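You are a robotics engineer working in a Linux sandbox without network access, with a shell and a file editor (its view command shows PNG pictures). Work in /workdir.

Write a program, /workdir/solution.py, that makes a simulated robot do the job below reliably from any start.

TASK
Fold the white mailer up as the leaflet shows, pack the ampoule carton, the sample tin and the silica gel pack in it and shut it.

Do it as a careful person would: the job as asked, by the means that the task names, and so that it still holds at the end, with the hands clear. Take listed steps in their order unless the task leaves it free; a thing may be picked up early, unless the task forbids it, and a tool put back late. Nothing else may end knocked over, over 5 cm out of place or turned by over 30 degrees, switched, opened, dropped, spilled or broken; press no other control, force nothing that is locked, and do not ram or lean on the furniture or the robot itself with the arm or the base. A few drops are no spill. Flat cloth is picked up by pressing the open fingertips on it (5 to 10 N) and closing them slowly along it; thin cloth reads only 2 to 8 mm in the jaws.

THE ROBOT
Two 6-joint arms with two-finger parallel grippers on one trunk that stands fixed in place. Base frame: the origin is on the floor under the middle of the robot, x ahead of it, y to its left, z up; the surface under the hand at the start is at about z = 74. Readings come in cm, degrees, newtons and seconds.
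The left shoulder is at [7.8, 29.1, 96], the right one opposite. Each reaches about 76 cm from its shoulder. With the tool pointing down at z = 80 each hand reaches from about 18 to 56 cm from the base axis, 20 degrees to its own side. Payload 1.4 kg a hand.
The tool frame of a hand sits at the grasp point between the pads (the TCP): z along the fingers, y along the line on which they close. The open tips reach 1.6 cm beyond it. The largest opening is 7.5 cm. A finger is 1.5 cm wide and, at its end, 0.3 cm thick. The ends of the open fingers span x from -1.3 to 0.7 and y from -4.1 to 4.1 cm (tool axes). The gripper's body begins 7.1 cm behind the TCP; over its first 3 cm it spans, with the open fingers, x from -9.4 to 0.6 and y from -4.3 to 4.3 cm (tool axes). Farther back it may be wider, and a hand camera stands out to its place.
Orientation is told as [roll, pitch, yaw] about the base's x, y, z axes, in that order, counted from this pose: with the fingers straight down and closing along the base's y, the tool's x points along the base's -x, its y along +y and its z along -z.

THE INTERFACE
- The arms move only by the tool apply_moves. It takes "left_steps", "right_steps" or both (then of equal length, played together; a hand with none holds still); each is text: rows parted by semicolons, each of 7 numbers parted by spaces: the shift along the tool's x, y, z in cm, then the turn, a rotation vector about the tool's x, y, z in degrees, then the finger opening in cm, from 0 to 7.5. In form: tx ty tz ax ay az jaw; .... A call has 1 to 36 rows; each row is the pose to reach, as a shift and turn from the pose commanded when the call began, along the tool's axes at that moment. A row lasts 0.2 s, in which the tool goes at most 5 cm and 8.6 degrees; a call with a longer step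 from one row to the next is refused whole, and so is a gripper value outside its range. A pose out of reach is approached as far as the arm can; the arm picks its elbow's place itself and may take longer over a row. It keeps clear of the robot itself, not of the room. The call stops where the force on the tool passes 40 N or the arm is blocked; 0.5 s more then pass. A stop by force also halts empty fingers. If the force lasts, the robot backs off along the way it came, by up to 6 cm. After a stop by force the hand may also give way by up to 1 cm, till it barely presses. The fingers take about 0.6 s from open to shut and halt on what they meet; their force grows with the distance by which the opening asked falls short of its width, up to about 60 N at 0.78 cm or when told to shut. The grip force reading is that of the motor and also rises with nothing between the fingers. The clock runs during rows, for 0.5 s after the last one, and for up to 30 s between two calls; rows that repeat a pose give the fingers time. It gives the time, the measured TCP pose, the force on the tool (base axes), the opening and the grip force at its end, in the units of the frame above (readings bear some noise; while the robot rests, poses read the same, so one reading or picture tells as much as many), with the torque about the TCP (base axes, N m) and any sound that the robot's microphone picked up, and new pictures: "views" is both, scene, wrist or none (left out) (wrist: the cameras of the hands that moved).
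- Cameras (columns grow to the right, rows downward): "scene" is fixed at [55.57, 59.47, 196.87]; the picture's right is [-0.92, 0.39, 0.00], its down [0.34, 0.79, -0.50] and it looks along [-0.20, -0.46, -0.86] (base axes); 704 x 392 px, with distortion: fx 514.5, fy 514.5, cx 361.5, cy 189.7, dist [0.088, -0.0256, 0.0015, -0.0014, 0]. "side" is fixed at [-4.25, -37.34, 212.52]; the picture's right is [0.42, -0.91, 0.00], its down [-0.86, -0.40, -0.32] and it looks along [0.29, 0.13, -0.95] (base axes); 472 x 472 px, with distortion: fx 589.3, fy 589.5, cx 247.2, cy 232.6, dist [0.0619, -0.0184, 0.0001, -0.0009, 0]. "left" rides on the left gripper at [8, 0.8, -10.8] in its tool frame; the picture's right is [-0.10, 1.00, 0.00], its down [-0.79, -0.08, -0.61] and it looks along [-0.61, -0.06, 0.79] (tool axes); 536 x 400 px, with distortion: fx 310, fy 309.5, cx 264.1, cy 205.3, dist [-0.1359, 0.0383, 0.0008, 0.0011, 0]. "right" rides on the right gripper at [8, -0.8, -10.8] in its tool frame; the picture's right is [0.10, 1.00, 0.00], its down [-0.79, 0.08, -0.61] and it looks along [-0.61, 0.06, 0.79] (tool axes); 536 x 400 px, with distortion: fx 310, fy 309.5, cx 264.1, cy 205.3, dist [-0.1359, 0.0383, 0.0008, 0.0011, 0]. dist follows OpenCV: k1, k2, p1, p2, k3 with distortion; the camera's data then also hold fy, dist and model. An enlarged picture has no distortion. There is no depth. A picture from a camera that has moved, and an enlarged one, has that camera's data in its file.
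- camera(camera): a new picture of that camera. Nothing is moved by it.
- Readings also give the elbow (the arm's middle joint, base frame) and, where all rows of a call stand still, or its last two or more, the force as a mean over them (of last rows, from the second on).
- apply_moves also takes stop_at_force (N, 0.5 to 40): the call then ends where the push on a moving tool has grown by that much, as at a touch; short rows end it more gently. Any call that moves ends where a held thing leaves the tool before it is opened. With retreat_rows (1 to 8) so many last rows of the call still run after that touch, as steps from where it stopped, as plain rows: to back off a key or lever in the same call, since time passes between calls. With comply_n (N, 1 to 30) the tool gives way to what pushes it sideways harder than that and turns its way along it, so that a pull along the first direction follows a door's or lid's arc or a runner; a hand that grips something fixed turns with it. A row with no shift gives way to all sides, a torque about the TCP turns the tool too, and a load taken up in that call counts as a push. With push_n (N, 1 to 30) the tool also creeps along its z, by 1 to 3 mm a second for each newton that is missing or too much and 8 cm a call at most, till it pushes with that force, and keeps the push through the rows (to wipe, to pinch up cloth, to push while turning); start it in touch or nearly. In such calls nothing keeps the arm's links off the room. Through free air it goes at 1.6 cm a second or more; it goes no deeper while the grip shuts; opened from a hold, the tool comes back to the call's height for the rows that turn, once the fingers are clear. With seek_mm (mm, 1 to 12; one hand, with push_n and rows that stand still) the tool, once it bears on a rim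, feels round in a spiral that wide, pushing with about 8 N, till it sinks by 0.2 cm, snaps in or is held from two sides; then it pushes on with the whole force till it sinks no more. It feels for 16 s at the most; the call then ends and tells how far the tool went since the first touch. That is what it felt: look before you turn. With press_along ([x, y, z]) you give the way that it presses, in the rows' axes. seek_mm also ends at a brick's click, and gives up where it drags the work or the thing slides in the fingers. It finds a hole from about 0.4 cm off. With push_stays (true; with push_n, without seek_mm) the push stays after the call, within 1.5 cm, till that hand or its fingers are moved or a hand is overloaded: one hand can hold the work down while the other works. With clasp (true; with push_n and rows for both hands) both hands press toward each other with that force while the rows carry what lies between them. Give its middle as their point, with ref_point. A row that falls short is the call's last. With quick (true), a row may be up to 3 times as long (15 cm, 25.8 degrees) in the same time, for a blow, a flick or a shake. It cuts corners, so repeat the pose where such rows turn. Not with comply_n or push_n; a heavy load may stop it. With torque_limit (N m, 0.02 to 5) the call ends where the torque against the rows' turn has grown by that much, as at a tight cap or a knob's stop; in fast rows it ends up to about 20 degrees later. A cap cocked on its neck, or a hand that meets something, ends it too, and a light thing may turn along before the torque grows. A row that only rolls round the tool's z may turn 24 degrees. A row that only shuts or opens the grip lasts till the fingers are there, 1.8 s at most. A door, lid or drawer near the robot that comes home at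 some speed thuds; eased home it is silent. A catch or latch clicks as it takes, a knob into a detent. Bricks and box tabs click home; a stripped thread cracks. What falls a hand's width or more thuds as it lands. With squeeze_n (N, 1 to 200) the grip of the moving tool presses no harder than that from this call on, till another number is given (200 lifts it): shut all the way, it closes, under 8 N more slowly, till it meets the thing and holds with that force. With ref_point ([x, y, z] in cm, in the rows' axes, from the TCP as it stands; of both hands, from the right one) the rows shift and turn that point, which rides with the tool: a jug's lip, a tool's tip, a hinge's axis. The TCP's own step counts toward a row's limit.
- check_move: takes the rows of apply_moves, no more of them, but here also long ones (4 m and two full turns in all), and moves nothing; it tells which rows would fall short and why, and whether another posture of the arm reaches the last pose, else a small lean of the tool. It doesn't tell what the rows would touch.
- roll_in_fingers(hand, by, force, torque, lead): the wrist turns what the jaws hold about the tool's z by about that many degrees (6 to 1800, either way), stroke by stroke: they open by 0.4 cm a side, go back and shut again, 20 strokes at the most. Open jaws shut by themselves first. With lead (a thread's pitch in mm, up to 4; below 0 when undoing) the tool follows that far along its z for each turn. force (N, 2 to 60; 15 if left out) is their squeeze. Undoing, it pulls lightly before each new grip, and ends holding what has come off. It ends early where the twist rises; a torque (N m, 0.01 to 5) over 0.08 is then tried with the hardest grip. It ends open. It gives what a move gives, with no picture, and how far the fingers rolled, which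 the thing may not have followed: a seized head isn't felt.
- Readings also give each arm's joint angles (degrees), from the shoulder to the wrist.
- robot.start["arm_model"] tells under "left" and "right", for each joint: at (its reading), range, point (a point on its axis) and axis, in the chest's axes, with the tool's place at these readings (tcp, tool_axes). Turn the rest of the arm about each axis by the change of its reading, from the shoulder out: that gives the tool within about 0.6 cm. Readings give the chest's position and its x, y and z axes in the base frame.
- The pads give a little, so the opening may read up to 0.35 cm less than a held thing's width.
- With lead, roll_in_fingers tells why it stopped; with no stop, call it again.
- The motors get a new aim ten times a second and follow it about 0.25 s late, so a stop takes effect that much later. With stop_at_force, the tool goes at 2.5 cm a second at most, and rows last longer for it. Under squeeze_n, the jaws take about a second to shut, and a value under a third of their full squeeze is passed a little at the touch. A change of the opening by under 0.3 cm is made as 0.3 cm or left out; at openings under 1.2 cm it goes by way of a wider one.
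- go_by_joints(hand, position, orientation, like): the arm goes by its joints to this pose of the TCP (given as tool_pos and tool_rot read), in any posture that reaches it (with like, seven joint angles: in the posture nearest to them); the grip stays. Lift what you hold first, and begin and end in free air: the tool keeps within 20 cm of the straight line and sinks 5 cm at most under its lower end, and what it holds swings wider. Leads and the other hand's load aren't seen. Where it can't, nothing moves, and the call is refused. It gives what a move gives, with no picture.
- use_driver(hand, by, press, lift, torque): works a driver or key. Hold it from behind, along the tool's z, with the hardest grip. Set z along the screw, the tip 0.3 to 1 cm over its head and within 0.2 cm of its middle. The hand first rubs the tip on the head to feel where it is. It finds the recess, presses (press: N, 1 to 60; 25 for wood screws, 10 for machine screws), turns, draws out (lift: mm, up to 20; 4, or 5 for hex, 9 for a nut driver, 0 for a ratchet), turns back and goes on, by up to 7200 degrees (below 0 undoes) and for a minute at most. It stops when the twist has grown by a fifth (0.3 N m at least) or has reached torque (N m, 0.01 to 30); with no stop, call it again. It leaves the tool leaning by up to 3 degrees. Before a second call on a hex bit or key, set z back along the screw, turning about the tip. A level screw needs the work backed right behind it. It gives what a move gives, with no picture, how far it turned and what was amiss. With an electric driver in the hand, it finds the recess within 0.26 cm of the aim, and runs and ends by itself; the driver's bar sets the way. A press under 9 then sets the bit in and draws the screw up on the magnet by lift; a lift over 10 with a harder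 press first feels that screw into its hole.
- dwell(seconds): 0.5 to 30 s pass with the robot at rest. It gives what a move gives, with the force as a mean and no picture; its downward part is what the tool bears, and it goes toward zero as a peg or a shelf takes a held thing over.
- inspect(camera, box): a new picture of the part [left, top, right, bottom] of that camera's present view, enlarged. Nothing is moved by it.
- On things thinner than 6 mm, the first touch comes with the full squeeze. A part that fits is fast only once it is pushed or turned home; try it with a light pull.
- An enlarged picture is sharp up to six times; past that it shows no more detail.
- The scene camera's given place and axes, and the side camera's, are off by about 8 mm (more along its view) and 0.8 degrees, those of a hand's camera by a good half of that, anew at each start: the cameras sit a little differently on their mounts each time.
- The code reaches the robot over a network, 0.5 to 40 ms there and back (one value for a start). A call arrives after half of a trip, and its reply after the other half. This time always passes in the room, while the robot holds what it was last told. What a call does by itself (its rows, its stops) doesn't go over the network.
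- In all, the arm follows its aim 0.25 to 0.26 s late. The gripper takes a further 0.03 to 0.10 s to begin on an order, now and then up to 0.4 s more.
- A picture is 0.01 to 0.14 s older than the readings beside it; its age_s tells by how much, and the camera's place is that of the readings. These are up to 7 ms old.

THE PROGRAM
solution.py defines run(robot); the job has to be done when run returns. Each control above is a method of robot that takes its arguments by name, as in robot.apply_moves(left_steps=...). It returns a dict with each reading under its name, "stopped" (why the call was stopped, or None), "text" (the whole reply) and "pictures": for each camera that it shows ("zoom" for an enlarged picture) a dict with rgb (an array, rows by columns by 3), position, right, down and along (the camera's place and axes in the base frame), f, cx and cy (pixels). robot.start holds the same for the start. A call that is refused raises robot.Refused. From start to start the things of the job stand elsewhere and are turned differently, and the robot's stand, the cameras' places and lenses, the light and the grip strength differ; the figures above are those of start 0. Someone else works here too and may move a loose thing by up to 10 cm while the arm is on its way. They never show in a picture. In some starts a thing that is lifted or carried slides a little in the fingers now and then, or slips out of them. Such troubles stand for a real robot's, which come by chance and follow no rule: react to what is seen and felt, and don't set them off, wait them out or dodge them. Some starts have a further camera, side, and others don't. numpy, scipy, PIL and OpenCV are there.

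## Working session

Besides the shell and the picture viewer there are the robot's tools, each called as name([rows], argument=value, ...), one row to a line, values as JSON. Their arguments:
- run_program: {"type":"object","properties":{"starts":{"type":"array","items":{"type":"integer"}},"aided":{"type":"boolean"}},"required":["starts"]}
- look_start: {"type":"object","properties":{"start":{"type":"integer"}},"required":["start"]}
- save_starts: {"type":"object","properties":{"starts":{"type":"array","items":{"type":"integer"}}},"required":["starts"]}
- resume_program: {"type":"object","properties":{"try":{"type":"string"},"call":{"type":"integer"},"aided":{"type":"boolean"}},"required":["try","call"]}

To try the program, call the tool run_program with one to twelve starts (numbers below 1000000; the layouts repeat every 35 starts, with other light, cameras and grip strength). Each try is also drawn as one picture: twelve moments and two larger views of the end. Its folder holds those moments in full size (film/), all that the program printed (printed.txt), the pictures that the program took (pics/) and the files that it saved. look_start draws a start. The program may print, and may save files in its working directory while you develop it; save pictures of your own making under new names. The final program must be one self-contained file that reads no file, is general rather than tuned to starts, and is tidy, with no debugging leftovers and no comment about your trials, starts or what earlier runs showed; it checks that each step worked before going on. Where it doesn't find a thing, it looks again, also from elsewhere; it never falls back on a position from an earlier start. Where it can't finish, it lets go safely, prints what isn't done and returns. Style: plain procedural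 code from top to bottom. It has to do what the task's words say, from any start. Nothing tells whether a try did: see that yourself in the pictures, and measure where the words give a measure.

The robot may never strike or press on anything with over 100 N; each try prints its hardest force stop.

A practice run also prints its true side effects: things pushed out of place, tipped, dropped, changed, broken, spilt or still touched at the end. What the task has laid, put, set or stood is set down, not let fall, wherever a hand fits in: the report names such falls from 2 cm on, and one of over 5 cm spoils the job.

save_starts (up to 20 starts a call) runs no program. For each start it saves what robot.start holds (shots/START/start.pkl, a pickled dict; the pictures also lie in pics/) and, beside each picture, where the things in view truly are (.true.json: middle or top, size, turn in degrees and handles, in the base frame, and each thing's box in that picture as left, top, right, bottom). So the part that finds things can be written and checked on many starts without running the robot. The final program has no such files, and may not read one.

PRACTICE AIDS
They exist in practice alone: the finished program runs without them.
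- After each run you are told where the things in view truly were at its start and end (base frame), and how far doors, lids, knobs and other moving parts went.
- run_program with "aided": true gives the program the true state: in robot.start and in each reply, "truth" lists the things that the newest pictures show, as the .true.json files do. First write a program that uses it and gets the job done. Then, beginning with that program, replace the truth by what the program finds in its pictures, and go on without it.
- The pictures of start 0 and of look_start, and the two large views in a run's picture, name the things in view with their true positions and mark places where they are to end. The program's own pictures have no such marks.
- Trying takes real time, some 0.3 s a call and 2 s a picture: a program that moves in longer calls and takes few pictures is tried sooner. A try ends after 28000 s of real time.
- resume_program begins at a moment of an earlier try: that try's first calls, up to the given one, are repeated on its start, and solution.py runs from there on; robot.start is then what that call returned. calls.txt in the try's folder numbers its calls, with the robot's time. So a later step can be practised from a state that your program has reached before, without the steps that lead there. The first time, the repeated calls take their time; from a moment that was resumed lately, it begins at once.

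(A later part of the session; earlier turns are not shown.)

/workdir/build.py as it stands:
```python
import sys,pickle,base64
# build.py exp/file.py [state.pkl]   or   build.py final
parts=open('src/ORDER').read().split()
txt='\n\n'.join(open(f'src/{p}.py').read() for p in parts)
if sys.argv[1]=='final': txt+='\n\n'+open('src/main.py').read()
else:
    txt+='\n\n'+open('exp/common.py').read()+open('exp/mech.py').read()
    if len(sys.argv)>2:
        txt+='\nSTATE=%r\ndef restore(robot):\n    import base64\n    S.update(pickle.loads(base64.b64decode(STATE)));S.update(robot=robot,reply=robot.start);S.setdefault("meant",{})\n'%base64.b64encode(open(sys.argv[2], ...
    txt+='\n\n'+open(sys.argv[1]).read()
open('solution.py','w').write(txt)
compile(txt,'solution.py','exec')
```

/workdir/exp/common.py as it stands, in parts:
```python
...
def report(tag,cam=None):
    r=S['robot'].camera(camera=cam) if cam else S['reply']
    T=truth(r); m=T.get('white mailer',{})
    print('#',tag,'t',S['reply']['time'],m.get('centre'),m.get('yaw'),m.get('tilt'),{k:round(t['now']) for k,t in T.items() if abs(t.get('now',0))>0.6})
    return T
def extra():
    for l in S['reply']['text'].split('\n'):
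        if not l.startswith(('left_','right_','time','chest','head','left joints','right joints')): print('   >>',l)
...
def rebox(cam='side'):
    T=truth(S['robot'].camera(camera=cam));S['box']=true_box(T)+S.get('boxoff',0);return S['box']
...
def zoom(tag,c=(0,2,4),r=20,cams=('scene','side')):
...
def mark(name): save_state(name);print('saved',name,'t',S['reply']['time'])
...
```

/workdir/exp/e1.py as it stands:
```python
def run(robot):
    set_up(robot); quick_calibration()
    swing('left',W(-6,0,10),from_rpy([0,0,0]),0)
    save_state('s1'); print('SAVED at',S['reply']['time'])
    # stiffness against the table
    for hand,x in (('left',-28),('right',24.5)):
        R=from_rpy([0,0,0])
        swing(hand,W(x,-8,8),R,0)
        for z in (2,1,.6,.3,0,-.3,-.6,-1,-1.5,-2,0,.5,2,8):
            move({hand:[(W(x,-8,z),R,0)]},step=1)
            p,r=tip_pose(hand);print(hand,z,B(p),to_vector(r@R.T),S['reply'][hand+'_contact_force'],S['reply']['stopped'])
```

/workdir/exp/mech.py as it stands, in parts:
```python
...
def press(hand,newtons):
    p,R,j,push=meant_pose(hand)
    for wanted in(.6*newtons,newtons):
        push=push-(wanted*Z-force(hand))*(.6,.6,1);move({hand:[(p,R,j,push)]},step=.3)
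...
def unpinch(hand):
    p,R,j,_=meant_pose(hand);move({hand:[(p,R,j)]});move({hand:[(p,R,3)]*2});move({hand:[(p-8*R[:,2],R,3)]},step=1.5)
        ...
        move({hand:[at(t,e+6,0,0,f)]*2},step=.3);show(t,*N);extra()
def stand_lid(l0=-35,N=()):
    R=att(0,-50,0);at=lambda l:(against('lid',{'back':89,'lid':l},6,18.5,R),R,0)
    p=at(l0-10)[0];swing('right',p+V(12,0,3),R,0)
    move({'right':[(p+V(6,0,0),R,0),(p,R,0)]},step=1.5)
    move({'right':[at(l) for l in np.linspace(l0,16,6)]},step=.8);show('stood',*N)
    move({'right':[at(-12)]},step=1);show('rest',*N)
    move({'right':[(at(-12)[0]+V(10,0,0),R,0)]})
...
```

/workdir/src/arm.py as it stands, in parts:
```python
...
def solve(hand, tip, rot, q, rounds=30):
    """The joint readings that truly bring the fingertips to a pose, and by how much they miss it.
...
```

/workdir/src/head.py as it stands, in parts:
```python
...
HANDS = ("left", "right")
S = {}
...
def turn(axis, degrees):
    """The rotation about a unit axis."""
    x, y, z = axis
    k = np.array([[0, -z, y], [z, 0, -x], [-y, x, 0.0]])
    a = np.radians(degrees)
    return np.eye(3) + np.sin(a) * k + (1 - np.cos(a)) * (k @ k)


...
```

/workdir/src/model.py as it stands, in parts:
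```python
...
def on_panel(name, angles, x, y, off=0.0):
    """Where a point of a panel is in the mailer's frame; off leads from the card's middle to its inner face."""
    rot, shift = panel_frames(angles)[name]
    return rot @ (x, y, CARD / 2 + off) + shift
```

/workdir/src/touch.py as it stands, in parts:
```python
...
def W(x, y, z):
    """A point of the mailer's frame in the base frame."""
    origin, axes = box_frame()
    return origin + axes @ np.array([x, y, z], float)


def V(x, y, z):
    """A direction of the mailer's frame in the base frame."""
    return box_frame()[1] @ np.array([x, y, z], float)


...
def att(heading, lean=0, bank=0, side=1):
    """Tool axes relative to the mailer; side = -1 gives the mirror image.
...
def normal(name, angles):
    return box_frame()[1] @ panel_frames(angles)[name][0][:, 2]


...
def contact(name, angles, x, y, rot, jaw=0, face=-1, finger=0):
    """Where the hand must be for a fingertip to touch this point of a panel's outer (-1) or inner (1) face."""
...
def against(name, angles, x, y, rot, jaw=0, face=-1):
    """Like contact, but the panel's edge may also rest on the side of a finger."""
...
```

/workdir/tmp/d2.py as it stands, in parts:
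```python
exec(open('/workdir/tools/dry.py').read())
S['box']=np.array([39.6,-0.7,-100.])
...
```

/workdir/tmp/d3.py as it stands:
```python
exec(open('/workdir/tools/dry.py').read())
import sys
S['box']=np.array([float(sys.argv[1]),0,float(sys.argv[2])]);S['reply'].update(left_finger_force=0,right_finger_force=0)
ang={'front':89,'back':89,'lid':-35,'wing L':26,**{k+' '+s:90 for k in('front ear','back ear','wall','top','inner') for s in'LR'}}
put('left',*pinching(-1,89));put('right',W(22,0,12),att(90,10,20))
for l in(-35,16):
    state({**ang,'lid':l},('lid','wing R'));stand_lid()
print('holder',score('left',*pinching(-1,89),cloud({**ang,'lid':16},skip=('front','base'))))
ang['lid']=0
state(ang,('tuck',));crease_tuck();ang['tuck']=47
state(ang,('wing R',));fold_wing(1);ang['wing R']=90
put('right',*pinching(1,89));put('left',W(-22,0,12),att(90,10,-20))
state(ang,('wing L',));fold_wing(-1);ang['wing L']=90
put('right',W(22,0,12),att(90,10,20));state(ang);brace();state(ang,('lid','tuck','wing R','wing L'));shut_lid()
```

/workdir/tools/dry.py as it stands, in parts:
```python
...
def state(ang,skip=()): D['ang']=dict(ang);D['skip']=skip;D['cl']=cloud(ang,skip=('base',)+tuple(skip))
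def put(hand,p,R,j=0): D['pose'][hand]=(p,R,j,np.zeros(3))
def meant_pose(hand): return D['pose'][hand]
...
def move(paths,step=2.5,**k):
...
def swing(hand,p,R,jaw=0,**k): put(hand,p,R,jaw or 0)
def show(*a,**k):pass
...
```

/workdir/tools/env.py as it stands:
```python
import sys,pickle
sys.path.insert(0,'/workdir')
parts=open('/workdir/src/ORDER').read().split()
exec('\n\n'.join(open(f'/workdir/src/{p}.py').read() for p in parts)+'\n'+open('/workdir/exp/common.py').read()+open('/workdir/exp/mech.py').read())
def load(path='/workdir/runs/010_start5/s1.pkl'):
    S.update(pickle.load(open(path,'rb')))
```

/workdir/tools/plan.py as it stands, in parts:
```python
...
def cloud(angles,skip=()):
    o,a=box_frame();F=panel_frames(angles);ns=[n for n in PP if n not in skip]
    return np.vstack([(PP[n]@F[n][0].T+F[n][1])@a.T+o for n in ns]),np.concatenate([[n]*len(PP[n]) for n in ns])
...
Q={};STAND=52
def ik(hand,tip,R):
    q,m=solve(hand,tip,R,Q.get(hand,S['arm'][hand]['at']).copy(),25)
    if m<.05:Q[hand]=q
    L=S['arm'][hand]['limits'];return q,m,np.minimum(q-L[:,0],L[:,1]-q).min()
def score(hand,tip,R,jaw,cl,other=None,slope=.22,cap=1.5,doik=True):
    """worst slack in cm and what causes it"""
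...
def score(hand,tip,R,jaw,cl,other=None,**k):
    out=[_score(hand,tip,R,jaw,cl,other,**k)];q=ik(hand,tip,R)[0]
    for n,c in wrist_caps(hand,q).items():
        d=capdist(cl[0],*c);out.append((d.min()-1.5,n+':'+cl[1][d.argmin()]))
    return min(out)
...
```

```bash
cd /workdir && time python3 tmp/d3.py 35 -90; cat tmp/e1.py | head -40
```

```text
stand_lid 852 r /6 2:0.3(ik) 3:0.2(ik) 4:0.1(ik) 5:-0.1(ik)
stand_lid 853 r /1 0:0.0(ik)
stand_lid 852 r /6 2:0.3(ik) 3:0.2(ik) 4:0.1(ik) 5:-0.1(ik)
stand_lid 853 r /1 0:0.0(ik)
holder (np.float64(-1.7074373034280335), 'j5:tuck')
crease_tuck 858 r /1 0:-0.4(ik)
crease_tuck 858 r /3 0:-0.4(ik) 1:-0.4(ik) 2:-0.4(ik)
grip 0
crease_tuck 859 r /9 0:-0.4(ik) 1:-0.3(ik) 2:-0.0(ik) 3:0.3(ik) 5:0.2(g-1:wing R) 6:-0.2(g-1:wing R) 7:-1.6(ik) 8:-2.7(ik)
crease_tuck 860 r /3 0:-1.9(ik) 1:-0.2(g-1:wing R)
fold_wing 872 r /4 1:0.2(ik) 2:-0.7(g1:lid) 3:-0.9(g1:lid)
fold_wing 875 r /2 0:-1.5(g1:lid) 1:-1.5(g1:lid)
fold_wing 875 r /2 0:-2.4(g1:lid) 1:-2.4(g1:lid)
fold_wing 876 r /2 0:-0.6(ik) 1:-0.6(ik)
fold_wing 876 r /4 0:-0.7(g1:lid)
fold_wing 870 l /1 0:-20.6(ik)
fold_wing 871 l /7 0:-22.6(ik) 1:-23.5(ik) 2:-23.6(ik) 3:-23.4(ik) 4:-23.1(ik) 5:-22.8(ik) 6:-22.4(ik)
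fold_wing 872 l /4 0:-22.0(ik) 1:-21.7(ik) 2:-21.2(ik) 3:-20.3(ik)
fold_wing 875 l /2 0:-19.6(ik) 1:-19.6(ik)
fold_wing 875 l /2 0:-19.6(ik) 1:-19.6(ik)
fold_wing 876 l /2 0:-19.6(ik) 1:-19.6(ik)
fold_wing 876 l /4 0:-21.2(ik) 1:-21.8(ik) 2:-22.3(ik) 3:-22.6(ik)
fold_wing 877 l /1 0:-24.1(ik)
brace 880 l /2 1:-0.8(body:wing L)
brace 880 l /1 0:-1.9(body:lid)
shut_lid 885 r /1 0:-26.2(ik)
shut_lid 887 r /3 0:-26.0(ik) 1:-25.7(ik) 2:-25.0(ik)
shut_lid 887 r /2 0:-24.4(ik) 1:-24.1(ik)
shut_lid 887 r /2 0:-23.7(ik) 1:-23.5(ik)
shut_lid 887 r /2 0:-23.4(ik) 1:-23.2(ik)
shut_lid 888 r /2 0:-23.2(ik) 1:-23.9(ik)
shut_lid 890 r /1 0:-26.9(ik)
shut_lid 892 r /1 0:-26.7(ik)
shut_lid 892 r /1 0:-25.9(ik)
shut_lid 892 r /1 0:-25.6(ik)
shut_lid 892 r /1 0:-25.5(ik)
shut_lid 893 r /3 0:-25.7(ik) 1:-26.2(ik) 2:-27.1(ik)
exec(open('/workdir/tools/plan.py').read())
import sys
s=int(sys.argv[1]);k='LR'[s>0];hand=HANDS[s>0]
S['box']=np.array([40.5,-1,-96.])
other=(W(5.5,2,.3),att(180,25,-4),0) if s<0 else (W(-4.5,-.5,.3),att(0,25,0),0)
KN=[-45,25,95,128,160];E=[-45,-10,25,60,95,112,128,144,160]
for which,second in(('back',0),('front',1)):
    ang={'front':86,'back':85,'lid':-33,'wing L':28,'front ear L':-40,'front ear R':-40,'back ear L':-42,'back ear R':-42}
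    if s>0:ang.update({'front ear L':85,'back ear L':85})
    name=which+' ear '+k
    if second:ang['back ear '+k]=85
    CL=[cloud({**ang,name:e},skip=('base',name) if e<100 else ('base',)) for e in E];sg=-1 if which=='front' else 1
    def ev(v):
        K=v[:15].reshape(5,3);A=keyed(KN,K,s);o=[]
        for e,cl in zip(E,CL):
            y=np.interp(e,[-45,25,95,140],np.clip([v[15],v[16],v[17],v[18]],7.7,[9.8,9.8,9.5,8.4]));R=A(e);a={**ang,name:e}
            p=(against if e<100 else contact)(name,a,13.4*s,y*sg,R)
            if e==-45:
                q=p-1.3*normal(name,a);o.append(score(hand,q,R,0,cl,other))
                if which=='back':o.append(score(hand,q-3*R[:,2],R,0,cl,other))
                o.append((3-1.5*np.linalg.norm(p-contact(name,a,13.4*s,y*sg,R)),'hook'))
            else:o.append(score(hand,p,R,0,cl,other))
        return o
    cost=lambda v:softmin(np.array([e[0] for e in ev(v)]))+.002*np.abs(np.diff(v[:15].reshape(5,3),axis=0)).sum()
    K=np.array(EARS[name],float);K=np.insert(K,3,(K[2]+K[3])/2,0)
    f,v=cma(cost,np.r_[K.ravel(),8.6,9.2,9,8],[10,6,6]*5+[.5]*4,1500,lam=20)
    print(name,'%.2f'%f,v[:15].reshape(5,3).round().astype(int).tolist(),v[15:].round(1),' '.join('%.1f(%s)'%e for e in ev(v)),flush=True)
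real	0m6.696s
user	0m6.748s
sys	0m0.096s
```

View /workdir/runs/078_start5/z_done.png

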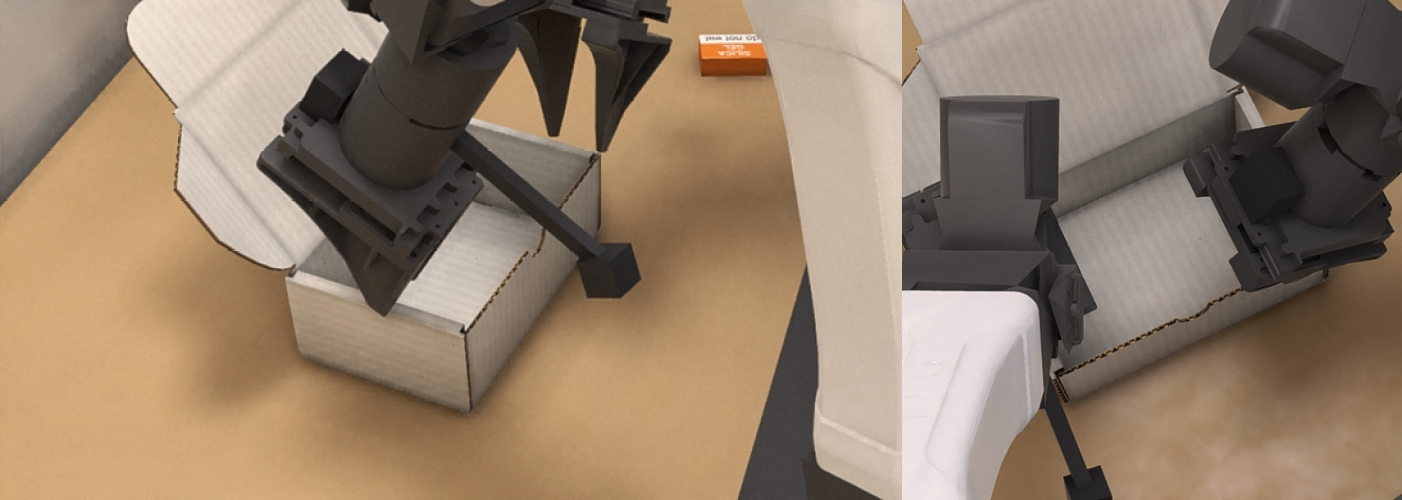

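```bash
cd /workdir && ls pics | head; ls runs/078_start5/film; cat runs/078_start5/printed.txt | tail -30; python3 - <<'E'
import json,glob
f=sorted(glob.glob('shots/5/**/*.true.json',recursive=True));print(f)
T=json.load(open(f[0]))
for t in T if isinstance(T,list) else T.get('things',T):
    print(json.dumps(t)[:420])
E
```

```text
00_396s.png
01_396s.png
02_418s.png
03_418s.png
04_441s.png
05_441s.png
06_465s.png
07_465s.png
08_467s.png
09_467s.png
10_467s.png
11_467s.png
grip 0.22
saved s12 t 429.8
   under l [-21.9  -3.3   1.6] [-3  1 -1] r [ 2.8 -6.2  5.8] [ 1  0 -1] 4 2 1 80 - 88 88 | 39.1 -0.1 -99.0 1
[-0.3  -0.5  -0.02]
   down l [-22.3  -3.    2.2] [-2  1 -2] r [ 2.5 -6.   3.5] [ 1 -1 15] 8 5 5 80 - 88 88 | 39.1 -0.1 -99.0 
   arc l [-17.9  -2.7   5. ] [-3  2 -2] r [ 2.6 -6.   3.5] [ 2 -1 16] 22 20 12 80 76 88 - | 39.1 -0.1 -99.0 
   26 l [-14.5  -2.    2.2] [-9  2  2] r [ 2.6 -6.   3.5] [ 5 -1 19] 29 21 10 81 77 88 - | 39.1 -0.2 -100.0 
   45 l [-13.1  -2.1   4. ] [-2  1 -1] r [ 2.6 -6.   3.5] [ 4 -1 19] 50 8 2 86 84 88 - | 39.1 -0.2 -100.0 
   90 l [-9.6 -2.3  5.5] [-4  2  1] r [ 2.6 -6.   3.5] [ 4  0 18] 90 5 0 90 90 89 - | 39.1 -0.2 -100.0 
saved s13 t 447.0
   front l [-9.6 -2.3  5.5] [-4  1  0] r [ 2.6 -6.   3.5] [ 4 -3 18] 90 5 0 90 90 89 - | 39.1 -0.2 -100.0 
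   75 w4.09 f0 l [-7.8 -1.3  6.6] [-1  1  2] r [ 2.6 -5.9  3.5] [ 3 -1 19] 90 66 12 90 90 89 - | 39.1 -0.2 -100.0 
   120 w4.03 f1 l [-7.5 -0.9  4.9] [-2 -3  2] r [ 2.6 -5.9  3.5] [ 3 -1 18] 90 99 13 90 90 89 - | 39.1 -0.2 -100.0 
   160 w2.82 f1 l [-7.9 -0.5  1.8] [-1 -1  2] r [ 2.6 -5.9  3.5] [ 3 -1 20] 90 99 59 90 90 89 - | 39.1 -0.2 -100.0 
   shut w0.87 f45 l [-8.1 -0.2  1.8] [-1 -2  2] r [ 6.3 -5.7 10.2] [-1  0 -1] 90 72 108 90 90 89 88 | 39.4 -1.2 -99.0 1
   drag w0.93 f9 l [-8.3 -0.3  1.3] [ 2 -1 12] r [ 6.3 -5.7 10.2] [ 0  0 -1] 90 81 99 90 90 89 89 | 39.3 -1.1 -99.0 1
   >> heard: click, click
   out w3.04 f0 l [-8.9 -0.8  8.4] [-1  0 -2] r [ 6.3 -5.7 10.2] [-1  0  0] 90 82 98 90 90 89 - | 39.3 -0.8 -99.0 
saved s14 t 467.0
# done t 467.0 [39.3, -0.8, 74.1] -99.0 0 {'left wall top': 82, 'left front ear': 90, 'left inner wall': 98, 'left outer wall': 90, 'right wall top': 79, 'left back ear': 90, 'right front ear': 90, 'right inner wall': 100, 'front wall': 89, 'right outer wall': 90, 'left lid wing': 26}
['shots/5/pics/000_left.true.json', 'shots/5/pics/000_right.true.json', 'shots/5/pics/000_scene.true.json', 'shots/5/pics/000_side.true.json']
{"name": "white mailer", "centre": [35.9, -1.4, 74.1], "size": [18.6, 11.8, 0.3], "yaw": -77.0, "tilt": 0, "foot_top_z": [74.0, 74.3], "box": [-20, 4, 107, 170]}
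{"name": "ampoule carton", "centre": [27.2, 26.9, 74.8], "size": [7.0, 4.2, 1.7], "yaw": 8.0, "tilt": 0, "foot_top_z": [74.0, 75.7], "box": [229, -13, 285, 21]}
{"name": "white mailer inside", "top": [36.3, -1.3, 74.3], "size": [14.2, 9.1], "yaw": -77.0}
{"name": "sample tin", "centre": [35.2, 38.1, 74.8], "size": [4.6, 4.6, 1.7], "yaw": -43.0, "tilt": 0, "foot_top_z": [74.0, 75.7], "box": [348, 34, 401, 87]}
{"name": "silica gel pack", "centre": [27.6, -31.3, 74.8], "size": [5.0, 3.2, 1.7], "yaw": 17.0, "tilt": 0, "foot_top_z": [74.0, 75.7]}
{"name": "white mailer left inner wall", "centre": [31.5, 17.9, 74.1], "handles": [[31.0, 20.2, 74.1]], "moves": "turns", "axis": [0.97, 0.22, 0.0], "pivot": [32.2, 14.7, 74.1], "now": 0.0, "shut_open": [90.0, 0.0], "box": [98, -12, 214, 102]}
{"name": "white mailer left wall top", "centre": [32.3, 14.4, 74.1], "moves": "turns", "axis": [0.97, 0.22, 0.0], "pivot": [32.4, 14.1, 74.1], "now": 0.0, "shut_open": [90.0, 0.0], "box": [90, -10, 161, 104]}
{"name": "white mailer front wall", "centre": [27.0, -3.4, 74.1], "moves": "turns", "axis": [-0.22, 0.97, 0.0], "pivot": [30.1, -2.7, 74.1], "now": 0.0, "shut_open": [90.0, 0.0], "box": [-15, -2, 30, 32]}
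{"name": "white mailer left back ear", "centre": [42.1, 12.0, 74.1], "handles": [[41.3, 13.9, 74.1]], "moves": "turns", "axis": [0.97, 0.22, 0.0], "pivot": [42.9, 9.5, 74.1], "now": 0.0, "shut_open": [90.0, 0.0], "box": [97, 111, 161, 172]}
{"name": "white mailer right front ear", "centre": [29.7, -14.7, 74.1], "handles": [[30.5, -16.6, 74.1]], "moves": "turns", "axis": [-0.97, -0.22, 0.0], "pivot": [28.9, -12.2, 74.1], "now": -0.0, "shut_open": [90.0, 0.0]}
{"name": "white mailer left outer wall", "centre": [33.1, 10.9, 74.1], "moves": "turns", "axis": [0.97, 0.22, 0.0], "pivot": [33.8, 7.7, 74.1], "now": -0.0, "shut_open": [90.0, 0.0], "box": [25, -10, 158, 127]}
{"name": "white mailer left front ear", "centre": [24.5, 8.0, 74.1], "handles": [[24.4, 10.1, 74.1]], "moves": "turns", "axis": [0.97, 0.22, 0.0], "pivot": [24.9, 5.4, 74.1], "now": -0.0, "shut_open": [90.0, 0.0], "box": [20, -3, 50, 8]}
{"name": "white mailer right outer wall", "centre": [38.7, -13.6, 74.1], "moves": "turns", "axis": [-0.97, -0.22, 0.0], "pivot": [38.0, -10.5, 74.1], "now": -0.0, "shut_open": [90.0, 0.0]}
{"name": "white mailer left lid wing", "centre": [51.3, 13.0, 74.1], "handles": [[51.9, 15.6, 74.1]], "moves": "turns", "axis": [0.97, 0.22, 0.0], "pivot": [51.6, 10.6, 74.1], "now": 0.0, "shut_open": [90.0, 0.0], "box": [122, 174, 175, 222]}
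{"name": "white mailer right wall top", "centre": [39.5, -17.1, 74.1], "moves": "turns", "axis": [-0.97, -0.22, 0.0], "pivot": [39.4, -16.8, 74.1], "now": 0.0, "shut_open": [90.0, 0.0]}
{"name": "white mailer back wall", "centre": [44.8, 0.7, 74.1], "moves": "turns", "axis": [0.22, -0.97, 0.0], "pivot": [41.6, 0.0, 74.1], "now": -0.0, "shut_open": [90.0, 0.0], "box": [-21, 123, 128, 210]}
```

```bash
cd /workdir && python3 - <<'E'
s=open('tools/plan.py').read()
s=s.replace("""    if m<.05:Q[hand]=q
""","""    for r in (90,-90):
        if m>1:
            q2,m2=solve(hand,tip,R,np.r_[S['arm'][hand]['at'][:5],r],25)
            if m2<m:q,m=q2,m2
    if m<.05:Q[hand]=q
""")
open('tools/plan.py','w').write(s)
E
python3 tmp/d3.py 35 -90 | grep -v "^fold_wing.*g.*:lid"; python3 - <<'E'
exec(open('/workdir/tools/plan.py').read())
print(S['arm']['right']['limits'])
S['box']=np.array([35,0,-90.])
for l in (-35,0,16):
    R=att(0,-50,0);p=against('lid',{'back':89,'lid':l},6,18.5,R);print(l,ik('right',p,R))
for t in (0,30,60,75,95):
    R=turn(V(1,0,0),t-1)@att(0,-58,0);p=W(*on_panel('tuck',{'back':89,'lid':0,'tuck':t},5.3,26.6));print(t,ik('right',p,R))
E
```

```text
stand_lid 852 r /6 2:0.3(ik) 3:0.2(ik) 4:0.1(ik) 5:-0.1(ik)
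stand_lid 853 r /1 0:0.0(ik)
stand_lid 852 r /6 2:0.3(ik) 3:0.2(ik) 4:0.1(ik) 5:-0.1(ik)
stand_lid 853 r /1 0:0.0(ik)
holder (np.float64(-1.7074373034280335), 'j5:tuck')
crease_tuck 858 r /1 0:-0.4(ik)
crease_tuck 858 r /3 0:-0.4(ik) 1:-0.4(ik) 2:-0.4(ik)
grip 0
crease_tuck 859 r /9 0:-0.4(ik) 1:-0.3(ik) 2:-0.0(ik) 3:0.3(ik) 5:0.2(g-1:wing R) 6:-0.2(g-1:wing R) 7:-1.6(ik) 8:-2.7(ik)
crease_tuck 860 r /3 0:-1.9(ik) 1:-0.2(g-1:wing R)
fold_wing 876 r /2 0:-0.6(ik) 1:-0.6(ik)
fold_wing 876 l /2 0:-0.6(ik) 1:-0.6(ik)
brace 880 l /2 1:-0.8(body:wing L)
brace 880 l /1 0:-1.9(body:lid)
[[-148.  173.]
 [ -88.  118.]
 [   2.  175.]
 [ -88.   88.]
 [   2.  178.]
 [-118.  118.]]
-35 (array([ 10.18,  42.74,  98.73,  25.87,  41.  , 105.57]), 0.0, np.float64(12.425467212850776))
0 (array([ 11.34,  31.81, 110.97,  23.29,  41.25, 107.29]), 0.0, np.float64(10.708195649128712))
16 (array([ 12.06,  27.98, 117.49,  19.81,  41.42, 108.35]), 0.0, np.float64(9.651115888301078))
0 (array([ 11.19,  22.12, 110.82,  29.92,  33.45, 110.54]), 0.0, np.float64(7.460180215413729))
30 (array([ 12.73,  12.29, 132.39,  -9.05,  39.54, 107.58]), 0.0, np.float64(10.420151685848154))
60 (array([ 14.18,  15.79, 148.01, -52.09,  44.65, 100.32]), 0.0, np.float64(17.68058808743578))
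75 (array([ 14.64,  24.18, 151.92, -75.55,  46.2 ,  95.53]), 0.0, np.float64(12.45268075365415))
95 (array([ 14.38,  29.35, 151.65, -86.  ,  45.  ,  81.83]), np.float64(0.46316213660987066), np.float64(2.0))
```

```bash
cd /workdir && python3 - <<'E'
s=open('exp/mech.py').read()
s=s[:s.index('def stand_lid')]
s+='''def tray_grip(s,jaw=0,up=0):
    R=att(180,42,0,s);return (W(4*s,-5.9,4.3+up),R,jaw)
def hold_tray(s,goal=None):
    hand=HANDS[s>0]
    swing(hand,*tray_grip(s,3.5,8));move({hand:[tray_grip(s,3.5)]},step=1.2);move({hand:[tray_grip(s)]*3});print('grip',S['reply'][hand+'_width'])
    if goal is not None:
        b=S['box'].copy();L=[]
        for t in np.linspace(0,1,5):
            S['box']=b+t*(np.array(goal)-b);L.append(tray_grip(s,0,.3))
        move({hand:L+[tray_grip(s)]},step=1)
    press(hand,10);b=S['box'].copy();print(rebox()-b)
def stand_lid(l0=-35,N=()):
    R=att(0,-50,0);at=lambda l:(against('lid',{'back':89,'lid':l},6,18.5,R),R,0)
    p=at(l0-10)[0];swing('right',p+V(12,0,3),R,0)
    move({'right':[(p+V(6,0,0),R,0),(p,R,0)]},step=1.5)
    move({'right':[at(l) for l in np.linspace(l0,8,6)]},step=.8);show('stood',*N)
    move({'right':[at(-12)]},step=1);show('rest',*N)
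    move({'right':[(at(-12)[0]+V(10,0,0),R,0)]})
def fold_wing(s,l=0,w0=0,N=()):
    hand=HANDS[s>0];name='wing '+'LR'[s>0];R=turn(V(1,0,0),l-1)@att(0,-52,0,s)
    def at(w,back=0):
        a={'back':89,'lid':l+np.interp(w,[0,20,80],[0,6,0]),name:w};v=np.interp(w,[60,130],[4.6,3.8])
        jaw=max(0,v*np.sin(np.radians(w))+np.interp(w,[0,60,100,125],[0,1.8,1.8,.7])) if w>0 else 0
        if w<=90:p=against(name,a,(8.21+v)*s,19.2,R)+R[:,1]*s*jaw/2
        else:p=contact(name,a,(8.21+v)*s,19.2,R,jaw,finger=-s)
        return (p+back*s*R[:,1],R,jaw)
    p=at(0,1.5)[0];swing(hand,p+V(6*s,0,2),R,0);move({hand:[(p,R,0)]},step=1.5)
    move({hand:[at(w) for w in np.linspace(0,45,4)]},step=.8);show(45,*N)
    move({hand:[at(w) for w in (60,75,90)]},step=.8);show(90,*N)
    move({hand:[at(w) for w in (105,120)]},step=.6);show(120,*N)
    move({hand:[at(w) for w in (135,150)]},step=.6);show(150,*N)
    p=at(162)[0]
    for j in(1.2,.6):
        move({hand:[(p,R,j)]*2});show('w%.2f f%.0f'%(S['reply'][hand+'_width'],S['reply'][hand+'_finger_force']),*N);extra()
    move({hand:[(p,R,2.5)]*2});move({hand:[at(w) for w in(135,115,95,80)]},step=1)
    p,R,j,_=meant_pose(hand);move({hand:[(p+V(6*s,0,2),R,j)]});show('out',*N)
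def crease_tuck(l=0,N=(),upto=78):
    def at(t,jaw,out=0,l=l):
        R=turn(V(1,0,0),t+l-1)@att(180,20,0);return (W(*on_panel('tuck',{'back':89,'lid':l,'tuck':t},2,27))-out*R[:,2],R,jaw)
    swing('right',*at(10,5,6));move({'right':[at(0,5,4),at(0,5)]},step=1.5);move({'right':[at(0,0)]*3});print('grip',S['reply']['right_width'])
    move({'right':[at(t,0) for t in np.linspace(0,upto,10)[1:]]},step=1);show('creased',*N)
    move({'right':[at(t,0) for t in np.linspace(upto,40,4)[1:]]},step=1)
    move({'right':[at(40,3)]*2});move({'right':[at(40,3,5)]},step=1.5);show('out',*N)
def brace():
    R=att(95,-8,-52);p=contact('back',{'back':89},-3,9,R)
    swing('left',p+V(-14,2.5,3),R,0);move({'left':[(p+V(-8,2,0),R,0),(p+V(0,1.2,0),R,0)]},step=1.5);move({'left':[(p,R,0)]},step=.4)
def shut_lid(l0=0,t0=38,N=()):
    R=att(180,15,-28)
    def at(l,t,v,back=0):
        a={'back':89,'lid':l,'tuck':t};return (contact('tuck',a,0,23.84+v,R)-back*normal('tuck',a),R,0)
    p=at(l0,t0,4,1.5)[0];swing('right',p+V(3,0,5),R,0);move({'right':[(p,R,0)]},step=1.5)
    for L in([(l0,t0,4),(8,55,4),(14,75,4),(22,85,4)],[(30,88,4),(42,92,4)],[(48,103,3.8),(53,113,3.6)],[(60,112,3.4),(67,108,3.2)]):
        move({'right':[at(*k) for k in L]},step=.5);show(L[-1][:2],*N);extra()
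    p=at(67,108,3.2,2)[0];move({'right':[(p,R,0),(p+6*Z,R,0)]},step=1);show('off',*N)
    R=att(180,15,0);at=lambda l,f=0:(contact('lid',{'back':89,'lid':l},0,22.3,R),R,0,-f*Z)
    move({'right':[(at(55)[0]+Z,R,0)]})
    for l,f in((75,2),(85,4),(91,4),(93,6)):
        move({'right':[at(l,f)]},step=.4);show(l,*N);extra()
    move({'right':[at(85),at(70),(at(70)[0]+5*Z,R,0)]},step=1);show('shut',*N)
'''
open('exp/mech.py','w').write(s)
E
cat > tmp/d3.py <<'E'
exec(open('/workdir/tools/dry.py').read())
import sys
S['box']=np.array([float(sys.argv[1]),0,float(sys.argv[2])]);S['reply'].update(left_finger_force=0,right_finger_force=0)
ang={'front':89,'back':89,'lid':-35,'wing L':26,**{k+' '+s:90 for k in('front ear','back ear','wall','top','inner') for s in'LR'}}
put('left',*tray_grip(-1));put('right',W(22,0,12),att(90,10,20))
for l in(-35,8):
    state({**ang,'lid':l},('lid','wing R'));stand_lid()
print('holder',score('left',*tray_grip(-1),cloud({**ang,'lid':8},skip=('front','base'))))
ang['lid']=0
state(ang,('wing R','lid'));fold_wing(1);ang['wing R']=90
put('right',*tray_grip(1));put('left',W(-22,0,12),att(90,10,-20))
state(ang,('wing L','lid'));fold_wing(-1);ang['wing L']=90
state(ang,('tuck',));crease_tuck();ang['tuck']=38
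put('right',W(22,0,12),att(90,10,20));state(ang);brace();state(ang,('lid','tuck','wing R','wing L'));shut_lid()
E
python3 tmp/d3.py 35 -90; echo; python3 tmp/d3.py 38 -90
```

```text
stand_lid 863 r /6 2:0.3(ik) 3:0.2(ik) 4:0.1(ik) 5:0.0(ik)
stand_lid 864 r /1 0:0.1(ik)
stand_lid 863 r /6 2:0.3(ik) 3:0.2(ik) 4:0.1(ik) 5:0.0(ik)
stand_lid 864 r /1 0:0.1(ik)
holder (np.float64(0.20573745997461113), 'g1:inner L')
fold_wing 877 r /2 1:0.2(ik)
fold_wing 878 r /2 0:-0.2(ik) 1:-0.4(ik)
fold_wing 881 r /2 0:-0.6(ik) 1:-0.6(ik)
fold_wing 881 r /2 0:-0.6(ik) 1:-0.6(ik)
fold_wing 882 r /2 0:-0.6(ik) 1:-0.6(ik)
fold_wing 882 r /4 0:-0.4(ik)
fold_wing 877 l /2 1:0.2(ik)
fold_wing 878 l /2 0:-0.2(ik) 1:-0.4(ik)
fold_wing 881 l /2 0:-0.6(ik) 1:-0.6(ik)
fold_wing 881 l /2 0:-0.6(ik) 1:-0.6(ik)
fold_wing 882 l /2 0:-0.6(ik) 1:-0.6(ik)
fold_wing 882 l /4 0:-0.4(ik)
crease_tuck 887 r /2 0:-0.8(ik) 1:-0.4(ik)
grip 0
brace 893 l /2 1:-0.1(cam:wing L)
brace 893 l /1 0:-1.2(g1:wall L)

stand_lid 862 r /2 0:-0.8(stand) 1:-0.8(stand)
stand_lid 863 r /6 0:-0.4(stand) 5:0.2(ik)
stand_lid 862 r /2 0:-0.8(stand) 1:-0.8(stand)
stand_lid 863 r /6 0:-0.4(stand) 5:0.2(ik)
holder (np.float64(0.1589824176483532), 'j5:tuck')
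fold_wing 878 r /2 0:0.1(ik) 1:-0.2(ik)
fold_wing 881 r /2 0:-0.3(ik) 1:-0.3(ik)
fold_wing 881 r /2 0:-0.3(ik) 1:-0.3(ik)
fold_wing 882 r /2 0:-0.3(ik) 1:-0.3(ik)
fold_wing 882 r /4 0:-0.1(ik)
fold_wing 878 l /2 0:0.1(ik) 1:-0.2(ik)
fold_wing 881 l /2 0:-0.3(ik) 1:-0.3(ik)
fold_wing 881 l /2 0:-0.3(ik) 1:-0.3(ik)
fold_wing 882 l /2 0:-0.3(ik) 1:-0.3(ik)
fold_wing 882 l /4 0:-0.1(ik)
crease_tuck 887 r /2 0:-1.8(ik) 1:-1.5(ik)
crease_tuck 887 r /3 0:-0.3(ik) 1:-0.3(ik) 2:-0.3(ik)
grip 0
brace 893 l /2 1:-0.1(cam:wing L)
brace 893 l /1 0:-1.2(g1:wall L)
```

```bash
cd /workdir && cat > exp/l1.py <<'E'
@guarded
def run():
    N=('lid','tuck flap','right lid wing','left lid wing','front wall','back wall')
    p,R,j,_=meant_pose('right');move({'right':[(W(20,-6,14),R,j)]})
    p,R,j,_=meant_pose('left');move({'left':[(W(-16,-4,14),R,j)]});rebox()
    hold_tray(-1,(35,0,-88));mark('s15')
    stand_lid(N=N);report('stood','side');fold_wing(1,N=N);report('wing R','side');zoom('a',(0,3,8),18)
    unpinch('left');swing('left',W(-22,0,14),att(90,10,-20),0);swing('right',W(22,-4,16),att(90,10,20),0);rebox();mark('s16')
    hold_tray(1,(35,0,-92));fold_wing(-1,N=N);report('wing L','side');zoom('b',(0,3,8),18);mark('s17')
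E
python3 build.py exp/l1.py runs/078_start5/s14.pkl
```

```text
(no output)
```

resume_program(try="runs/078_start5", call=276, aided=true)

```text
start 5: the program ran to its end; ended at 553 s after 59 calls; force stops 0; side effects: sp box front is still touched; picture: runs/079_start5/film.png
truly, at the start (base frame, cm): white mailer middle [35.9, -1.4, 74.1], turned -77.0 degrees; ampoule carton middle [27.2, 26.9, 74.8], turned 8.0 degrees; white mailer inside top [36.3, -1.3, 74.3], turned -77.0 degrees; sample tin middle [35.2, 38.1, 74.8], turned -43.0 degrees; silica gel pack middle [27.6, -31.3, 74.8], turned 17.0 degrees; white mailer left inner wall middle [31.5, 17.9, 74.1], turned to 0.0 degrees (shut 90.0, open 0.0); white mailer left wall top middle [32.3, 14.4, 74.1], turned to 0.0 degrees (shut 90.0, open 0.0); white mailer front wall middle [27.0, -3.4, 74.1], turned to 0.0 degrees (shut 90.0, open 0.0); white mailer left back ear middle [42.1, 12.0, 74.1], turned to 0.0 degrees (shut 90.0, open 0.0); white mailer right front ear middle [29.7, -14.7, 74.1], turned to -0.0 degrees (shut 90.0, open 0.0); white mailer left outer wall middle [33.1, 10.9, 74.1], turned to -0.0 degrees (shut 90.0, open 0.0); white mailer left front ear middle [24.5, 8.0, 74.1], turned to -0.0 degrees (shut 90.0, open 0.0); white mailer right outer wall middle [38.7, -13.6, 74.1], turned to -0.0 degrees (shut 90.0, open 0.0); white mailer left lid wing middle [51.3, 13.0, 74.1], turned to 0.0 degrees (shut 90.0, open 0.0); white mailer right wall top middle [39.5, -17.1, 74.1], turned to 0.0 degrees (shut 90.0, open 0.0); white mailer back wall middle [44.8, 0.7, 74.1], turned to -0.0 degrees (shut 90.0, open 0.0)
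truly, at the end (base frame, cm): white mailer middle [34.8, 0.6, 74.1], turned -93.0 degrees; ampoule carton middle [27.2, 26.9, 74.8], turned 8.0 degrees; white mailer inside top [35.2, 0.6, 74.3], turned -93.0 degrees; sample tin middle [35.2, 38.1, 74.8], turned -43.0 degrees; silica gel pack middle [27.6, -31.3, 74.8], turned 17.0 degrees; white mailer front wall middle [29.0, 0.8, 77.4], turned to 90.5 degrees (shut 90.0, open 0.0); white mailer right inner wall middle [34.4, -8.0, 77.6], turned to 99.2 degrees (shut 90.0, open 0.0); white mailer right wall top middle [34.4, -8.4, 80.7], turned to 80.0 degrees (shut 90.0, open 0.0); white mailer right outer wall middle [34.4, -8.8, 77.4], turned to 89.7 degrees (shut 90.0, open 0.0); white mailer left lid wing middle [38.8, 8.5, 86.6], turned to 92.6 degrees (shut 90.0, open 0.0); white mailer right lid wing middle [38.1, -7.6, 86.5], turned to 93.1 degrees (shut 90.0, open 0.0); white mailer back wall middle [40.7, 0.3, 77.4], turned to 90.8 degrees (shut 90.0, open 0.0); white mailer left wall top middle [35.2, 9.6, 80.7], turned to 82.8 degrees (shut 90.0, open 0.0); white mailer left front ear middle [32.0, 9.7, 77.2], turned to 89.5 degrees (shut 90.0, open 0.0); white mailer lid middle [40.9, 0.3, 86.4], turned to -3.2 degrees (shut 90.0, open 0.0); white mailer left inner wall middle [35.2, 9.2, 77.5], turned to 96.5 degrees (shut 90.0, open 0.0)
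truly, parts that move: white mailer left inner wall turns from 90 (shut) to 0 (open) degrees: 0 at the start, -0.5 to 108.4 on the way, 96.5 at the end; white mailer left wall top turns from 90 (shut) to 0 (open) degrees: 0 at the start, 0 to 99.4 on the way, 82.8 at the end; white mailer front wall turns from 90 (shut) to 0 (open) degrees: 0 at the start, 0 to 91.2 on the way, 90.5 at the end; white mailer left back ear turns from 90 (shut) to 0 (open) degrees: 0 at the start, 0 to 90 on the way, 89.5 at the end; white mailer right front ear turns from 90 (shut) to 0 (open) degrees: -0 at the start, -0 to 89.5 on the way, 89.5 at the end; white mailer left outer wall turns from 90 (shut) to 0 (open) degrees: -0 at the start, -0 to 90.4 on the way, 89.6 at the end; white mailer left front ear turns from 90 (shut) to 0 (open) degrees: -0 at the start, -0 to 90 on the way, 89.5 at the end; white mailer right outer wall turns from 90 (shut) to 0 (open) degrees: -0 at the start, -0 to 89.7 on the way, 89.7 at the end
[-2 -2 11] r [ 6.   6.4 12.4] [ 2  3 -1] 6 0 9 - 91 - | 34.4 1.0 -86.0 1
   rest l [-4.2 -5.7  4.1] [-1 -1  7] r [ 6.   9.3 12. ] [-2 -3  1] -6 0 2 - 91 91 | 34.4 1.0 -86.0 1
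# stood t 494.1 [34.4, 1.0, 74.2] -87.0 0 {'left front ear': 90, 'front wall': 90, 'left inner wall': 97, 'left wall top': 82, 'right lid wing': 1, 'left outer wall': 90, 'left back ear': 90, 'back wall': 91, 'right wall top': 79, 'left lid wing': 26, 'right front ear': 90}
   45 l [-4.2 -5.8  4.1] [-1  0 11] r [12.   5.5 12.8] [ 3  3 -1] - - 19 26 91 - | 34.3 0.9 -87.0 1
   90 l [-4.2 -5.8  4.1] [-2  0 10] r [ 8.9  5.1 12.9] [ 3  2 -1] 10 - 81 - 91 - | 34.3 1.0 -87.0 1
   120 l [-4.2 -5.8  4.1] [-2 -1 10] r [ 6.8  4.6 13. ] [2 2 0] -6 -1 112 - 90 - | 34.3 1.0 -87.0 
   150 l [-4.2 -5.7  4.1] [ 0  0 10] r [ 5.2  5.1 13.2] [ 3 -1  0] -3 -1 144 - 90 - | 34.4 1.0 -87.0 
   w1.24 f1 l [-4.2 -5.7  4.1] [-2  0 11] r [ 4.8  5.7 13.3] [1 1 1] -3 -1 165 - 90 - | 34.3 1.0 -87.0 
   w0.71 f22 l [-4.2 -5.7  4.1] [-3 -1 11] r [ 4.8  5.7 13.3] [3 1 1] -1 -1 172 - 90 - | 34.3 1.0 -87.0 
   out l [-4.2 -5.7  4.1] [-2  0  9] r [15.4  5.  15.4] [-1 -2  0] - - 93 26 90 91 | 34.3 1.0 -87.0 
# wing R t 509.9 [34.3, 1.0, 74.2] -87.0 0 {'left front ear': 90, 'front wall': 90, 'left inner wall': 97, 'left wall top': 82, 'left outer wall': 90, 'right lid wing': 93, 'left back ear': 90, 'back wall': 91, 'right wall top': 80, 'left lid wing': 26, 'right front ear': 90}
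saved s16 t 520.3
grip 0.25
[-0.06  0.15  0.31]
   45 l [-11.9   5.1  13. ] [-2  3  0] r [ 4.2 -5.8  4.2] [ 2 -2 11] - - 93 46 90 - | 34.7 0.7 -92.0 
   90 l [-8.8  4.9 13.2] [-2  1 -1] r [ 4.2 -5.8  4.2] [ 1 -1 11] 0 - 93 89 91 - | 34.7 0.7 -92.0 1
   120 l [-6.7  4.5 13.2] [-2  2  0] r [ 4.2 -5.8  4.2] [ 1 -1 13] -4 -1 - 116 90 - | 34.7 0.7 -92.0 
   150 l [-5.2  5.3 13.2] [-3 -1  0] r [ 4.2 -5.7  4.2] [ 0 -2 10] -1 -1 93 145 90 - | 34.9 0.6 -93.0 
   w0.93 f2 l [-4.8  5.8 13.3] [-2 -2  1] r [ 4.2 -5.7  4.2] [ 1 -1 11] 2 -1 93 172 90 - | 34.9 0.6 -93.0 
   w0.74 f21 l [-4.8  5.9 13.4] [-4 -1  1] r [ 4.2 -5.8  4.2] [ 3 -2 12] 0 -1 93 172 91 - | 34.8 0.6 -93.0 
   out l [-15.5   5.   15.6] [ 1 -1 -1] r [ 4.2 -5.7  4.2] [ 1 -1 12] -3 - 93 93 90 91 | 34.8 0.6 -93.0 
# wing L t 552.4 [34.8, 0.6, 74.1] -93.0 0 {'right front ear': 90, 'front wall': 90, 'right inner wall': 99, 'right wall top': 80, 'right outer wall': 90, 'left lid wing': 93, 'right lid wing': 93, 'back wall': 91, 'left wall top': 83, 'left front ear': 90, 'lid': -3}
saved s17 t 552.4
```

```bash
cd /workdir && tail -1 runs/079_start5/calls.txt
cat > exp/l2.py <<'E'
@guarded
def run():
    N=('lid','tuck flap','right lid wing','left lid wing','front wall','back wall')
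    swing('left',W(-22,4,14),att(90,10,-30),0)
    unpinch('right');p,R,j,_=meant_pose('right');move({'right':[(p+V(0,-2,10),R,j)]})
    crease_tuck(-3,N=N);report('tuck','side');zoom('a',(0,3,8),18);rebox();mark('s18')
    brace();show('brace',*N);shut_lid(-3,N=N);report('shut','side');zoom('b',(0,3,8),18);mark('s19')
E
python3 build.py exp/l2.py runs/079_start5/s17.pkl
```

```text
335 552.5 s inspect
```

resume_program(try="runs/079_start5", call=335, aided=true)

```text
start 5: the program ran to its end; ended at 608 s after 35 calls; force stops 0; side effects: none; picture: runs/080_start5/film.png
truly, at the start (base frame, cm): white mailer middle [35.9, -1.4, 74.1], turned -77.0 degrees; ampoule carton middle [27.2, 26.9, 74.8], turned 8.0 degrees; white mailer inside top [36.3, -1.3, 74.3], turned -77.0 degrees; sample tin middle [35.2, 38.1, 74.8], turned -43.0 degrees; silica gel pack middle [27.6, -31.3, 74.8], turned 17.0 degrees; white mailer left inner wall middle [31.5, 17.9, 74.1], turned to 0.0 degrees (shut 90.0, open 0.0); white mailer left wall top middle [32.3, 14.4, 74.1], turned to 0.0 degrees (shut 90.0, open 0.0); white mailer front wall middle [27.0, -3.4, 74.1], turned to 0.0 degrees (shut 90.0, open 0.0); white mailer left back ear middle [42.1, 12.0, 74.1], turned to 0.0 degrees (shut 90.0, open 0.0); white mailer right front ear middle [29.7, -14.7, 74.1], turned to -0.0 degrees (shut 90.0, open 0.0); white mailer left outer wall middle [33.1, 10.9, 74.1], turned to -0.0 degrees (shut 90.0, open 0.0); white mailer left front ear middle [24.5, 8.0, 74.1], turned to -0.0 degrees (shut 90.0, open 0.0); white mailer right outer wall middle [38.7, -13.6, 74.1], turned to -0.0 degrees (shut 90.0, open 0.0); white mailer left lid wing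 middle [51.3, 13.0, 74.1], turned to 0.0 degrees (shut 90.0, open 0.0); white mailer right wall top middle [39.5, -17.1, 74.1], turned to 0.0 degrees (shut 90.0, open 0.0); white mailer back wall middle [44.8, 0.7, 74.1], turned to -0.0 degrees (shut 90.0, open 0.0)
truly, at the end (base frame, cm): white mailer middle [39.0, 1.0, 82.7], turned -97.0 degrees; ampoule carton middle [27.2, 26.9, 74.8], turned 8.0 degrees; white mailer inside top [38.6, 1.0, 82.9], turned -97.0 degrees; sample tin middle [35.2, 38.1, 74.8], turned -43.0 degrees; silica gel pack middle [27.6, -31.3, 74.8], turned 17.0 degrees; white mailer back wall middle [33.0, 1.7, 85.6], turned to 90.6 degrees (shut 90.0, open 0.0); white mailer front wall middle [39.7, 0.9, 76.0], turned to 90.4 degrees (shut 90.0, open 0.0); white mailer left front ear middle [39.3, 10.0, 78.2], turned to 89.5 degrees (shut 90.0, open 0.0); white mailer right back ear middle [33.6, -7.5, 83.5], turned to 89.5 degrees (shut 90.0, open 0.0); white mailer left back ear middle [35.6, 10.4, 83.5], turned to 89.5 degrees (shut 90.0, open 0.0); white mailer right inner wall middle [35.2, -7.3, 80.7], turned to 99.3 degrees (shut 90.0, open 0.0); white mailer left inner wall middle [37.2, 9.9, 80.7], turned to 96.4 degrees (shut 90.0, open 0.0); white mailer right outer wall middle [35.2, -8.0, 80.8], turned to 89.7 degrees (shut 90.0, open 0.0); white mailer left outer wall middle [37.4, 10.6, 80.8], turned to 89.6 degrees (shut 90.0, open 0.0); white mailer right wall top middle [32.6, -7.4, 78.9], turned to 80.0 degrees (shut 90.0, open 0.0); white mailer left wall top middle [34.7, 10.5, 78.9], turned to 82.9 degrees (shut 90.0, open 0.0)
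truly, parts that move: white mailer left inner wall turns from 90 (shut) to 0 (open) degrees: 0 at the start, 0 to 97.5 on the way, 96.4 at the end; white mailer left wall top turns from 90 (shut) to 0 (open) degrees: 0 at the start, 0 to 82.9 on the way, 82.9 at the end; white mailer front wall turns from 90 (shut) to 0 (open) degrees: 0 at the start, 0 to 91.2 on the way, 90.4 at the end; white mailer left back ear turns from 90 (shut) to 0 (open) degrees: 0 at the start, 0 to 89.6 on the way, 89.5 at the end; white mailer right front ear turns from 90 (shut) to 0 (open) degrees: -0 at the start, -0 to -0 on the way, -0 at the end; white mailer left outer wall turns from 90 (shut) to 0 (open) degrees: -0 at the start, -0 to 90.1 on the way, 89.6 at the end; white mailer left front ear turns from 90 (shut) to 0 (open) degrees: -0 at the start, -0 to 89.6 on the way, 89.5 at the end; white mailer right outer wall turns from 90 (shut) to 0 (open) degrees: -0 at the start, -0 to 89.7 on the way, 89.7 at the end
grip 0.22
   creased l [-21.9   3.8  14. ] [ 0  1 -1] r [ 2.1  3.7 18.6] [ 1 -1  1] 4 3 93 93 - 91 | 55.4 0.4 -91.0 65
   out l [-21.9   3.8  14. ] [-1  0  0] r [ 3.6  2.2 24.3] [-1  0 -1] 1 - 93 92 - 91 | 45.8 0.7 -91.0 124
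# tuck t 574.9 [45.3, 0.7, 82.7] -91.0 124 {'back wall': 91, 'left back ear': 90, 'left outer wall': 90, 'left inner wall': 96, 'left wall top': 83, 'left lid wing': 92, 'left front ear': 90, 'lid': 1, 'right inner wall': 99, 'right outer wall': 90, 'right wall top': 80}
saved s18 t 574.9
   brace l [-3.   6.5  3. ] [ 0  4 -2] r [ 3.8 -8.1 24.4] [-1  1 -1] - - - 92 90 91 | 45.0 0.7 -91.0 124
   (22, 85) l [-3.   6.4  3. ] [ 0  2 -2] r [-0.  -2.1 16.3] [-1  1  0] 1 - - - 90 91 | 45.0 0.7 -91.0 124
   (42, 92) l [-3.   6.4  3.1] [ 0  2 -1] r [-0.1 -4.3 13.1] [-1  0  4] 1 - - - 90 91 | 45.2 0.7 -91.0 122
   (53, 113) l [-3.   6.5  3.1] [0 3 0] r [-0.1 -1.7 12.9] [ 3  0 14] 1 - - - 90 91 | 46.9 0.7 -91.0 110
   (67, 108) l [-3.   6.5  3.1] [ 0  3 -1] r [-0.1 -0.6 12.6] [ 6  3 19] 1 - - - 90 91 | 47.7 0.7 -91.0 104
   off l [-3.   6.5  3.1] [-1  2 -1] r [ 0.  -7.1 14.3] [ 0  0 -1] -2 - - - 90 91 | 44.7 0.8 -91.0 126
   75 l [-3.   6.5  3.1] [ 0  2 -1] r [-0.1 -3.1  9.5] [-1  3  0] -2 - - - 90 91 | 41.9 0.8 -93.0 126
   85 l [-3.   6.5  3.1] [ 0  1 -1] r [ 0.  -3.5  7.9] [ 0 -1  1] -2 - - - 90 91 | 40.4 0.9 -94.0 126
   91 l [-3.   6.5  3.1] [0 1 0] r [-0.1 -3.6  6.8] [-1  0  1] -1 - - - 90 91 | 39.7 1.0 -95.0 125
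   93 l [-3.   6.5  3.1] [ 1  1 -1] r [ 0.1 -3.8  6.2] [ 2 -2  1] 0 - - - 90 91 | 39.1 1.0 -96.0 125
   shut l [-3.   6.5  3.1] [ 0  1 -1] r [-0.  -3.1 15.2] [ 1 -2 -1] 0 - - - 90 91 | 39.0 1.0 -97.0 125
# shut t 607.7 [39.0, 1.0, 82.7] -97.0 125 {'back wall': 91, 'front wall': 90, 'left front ear': 90, 'left back ear': 90, 'right inner wall': 99, 'right outer wall': 90, 'left inner wall': 96, 'left outer wall': 90, 'right wall top': 80, 'left wall top': 83}
saved s19 t 607.7
```

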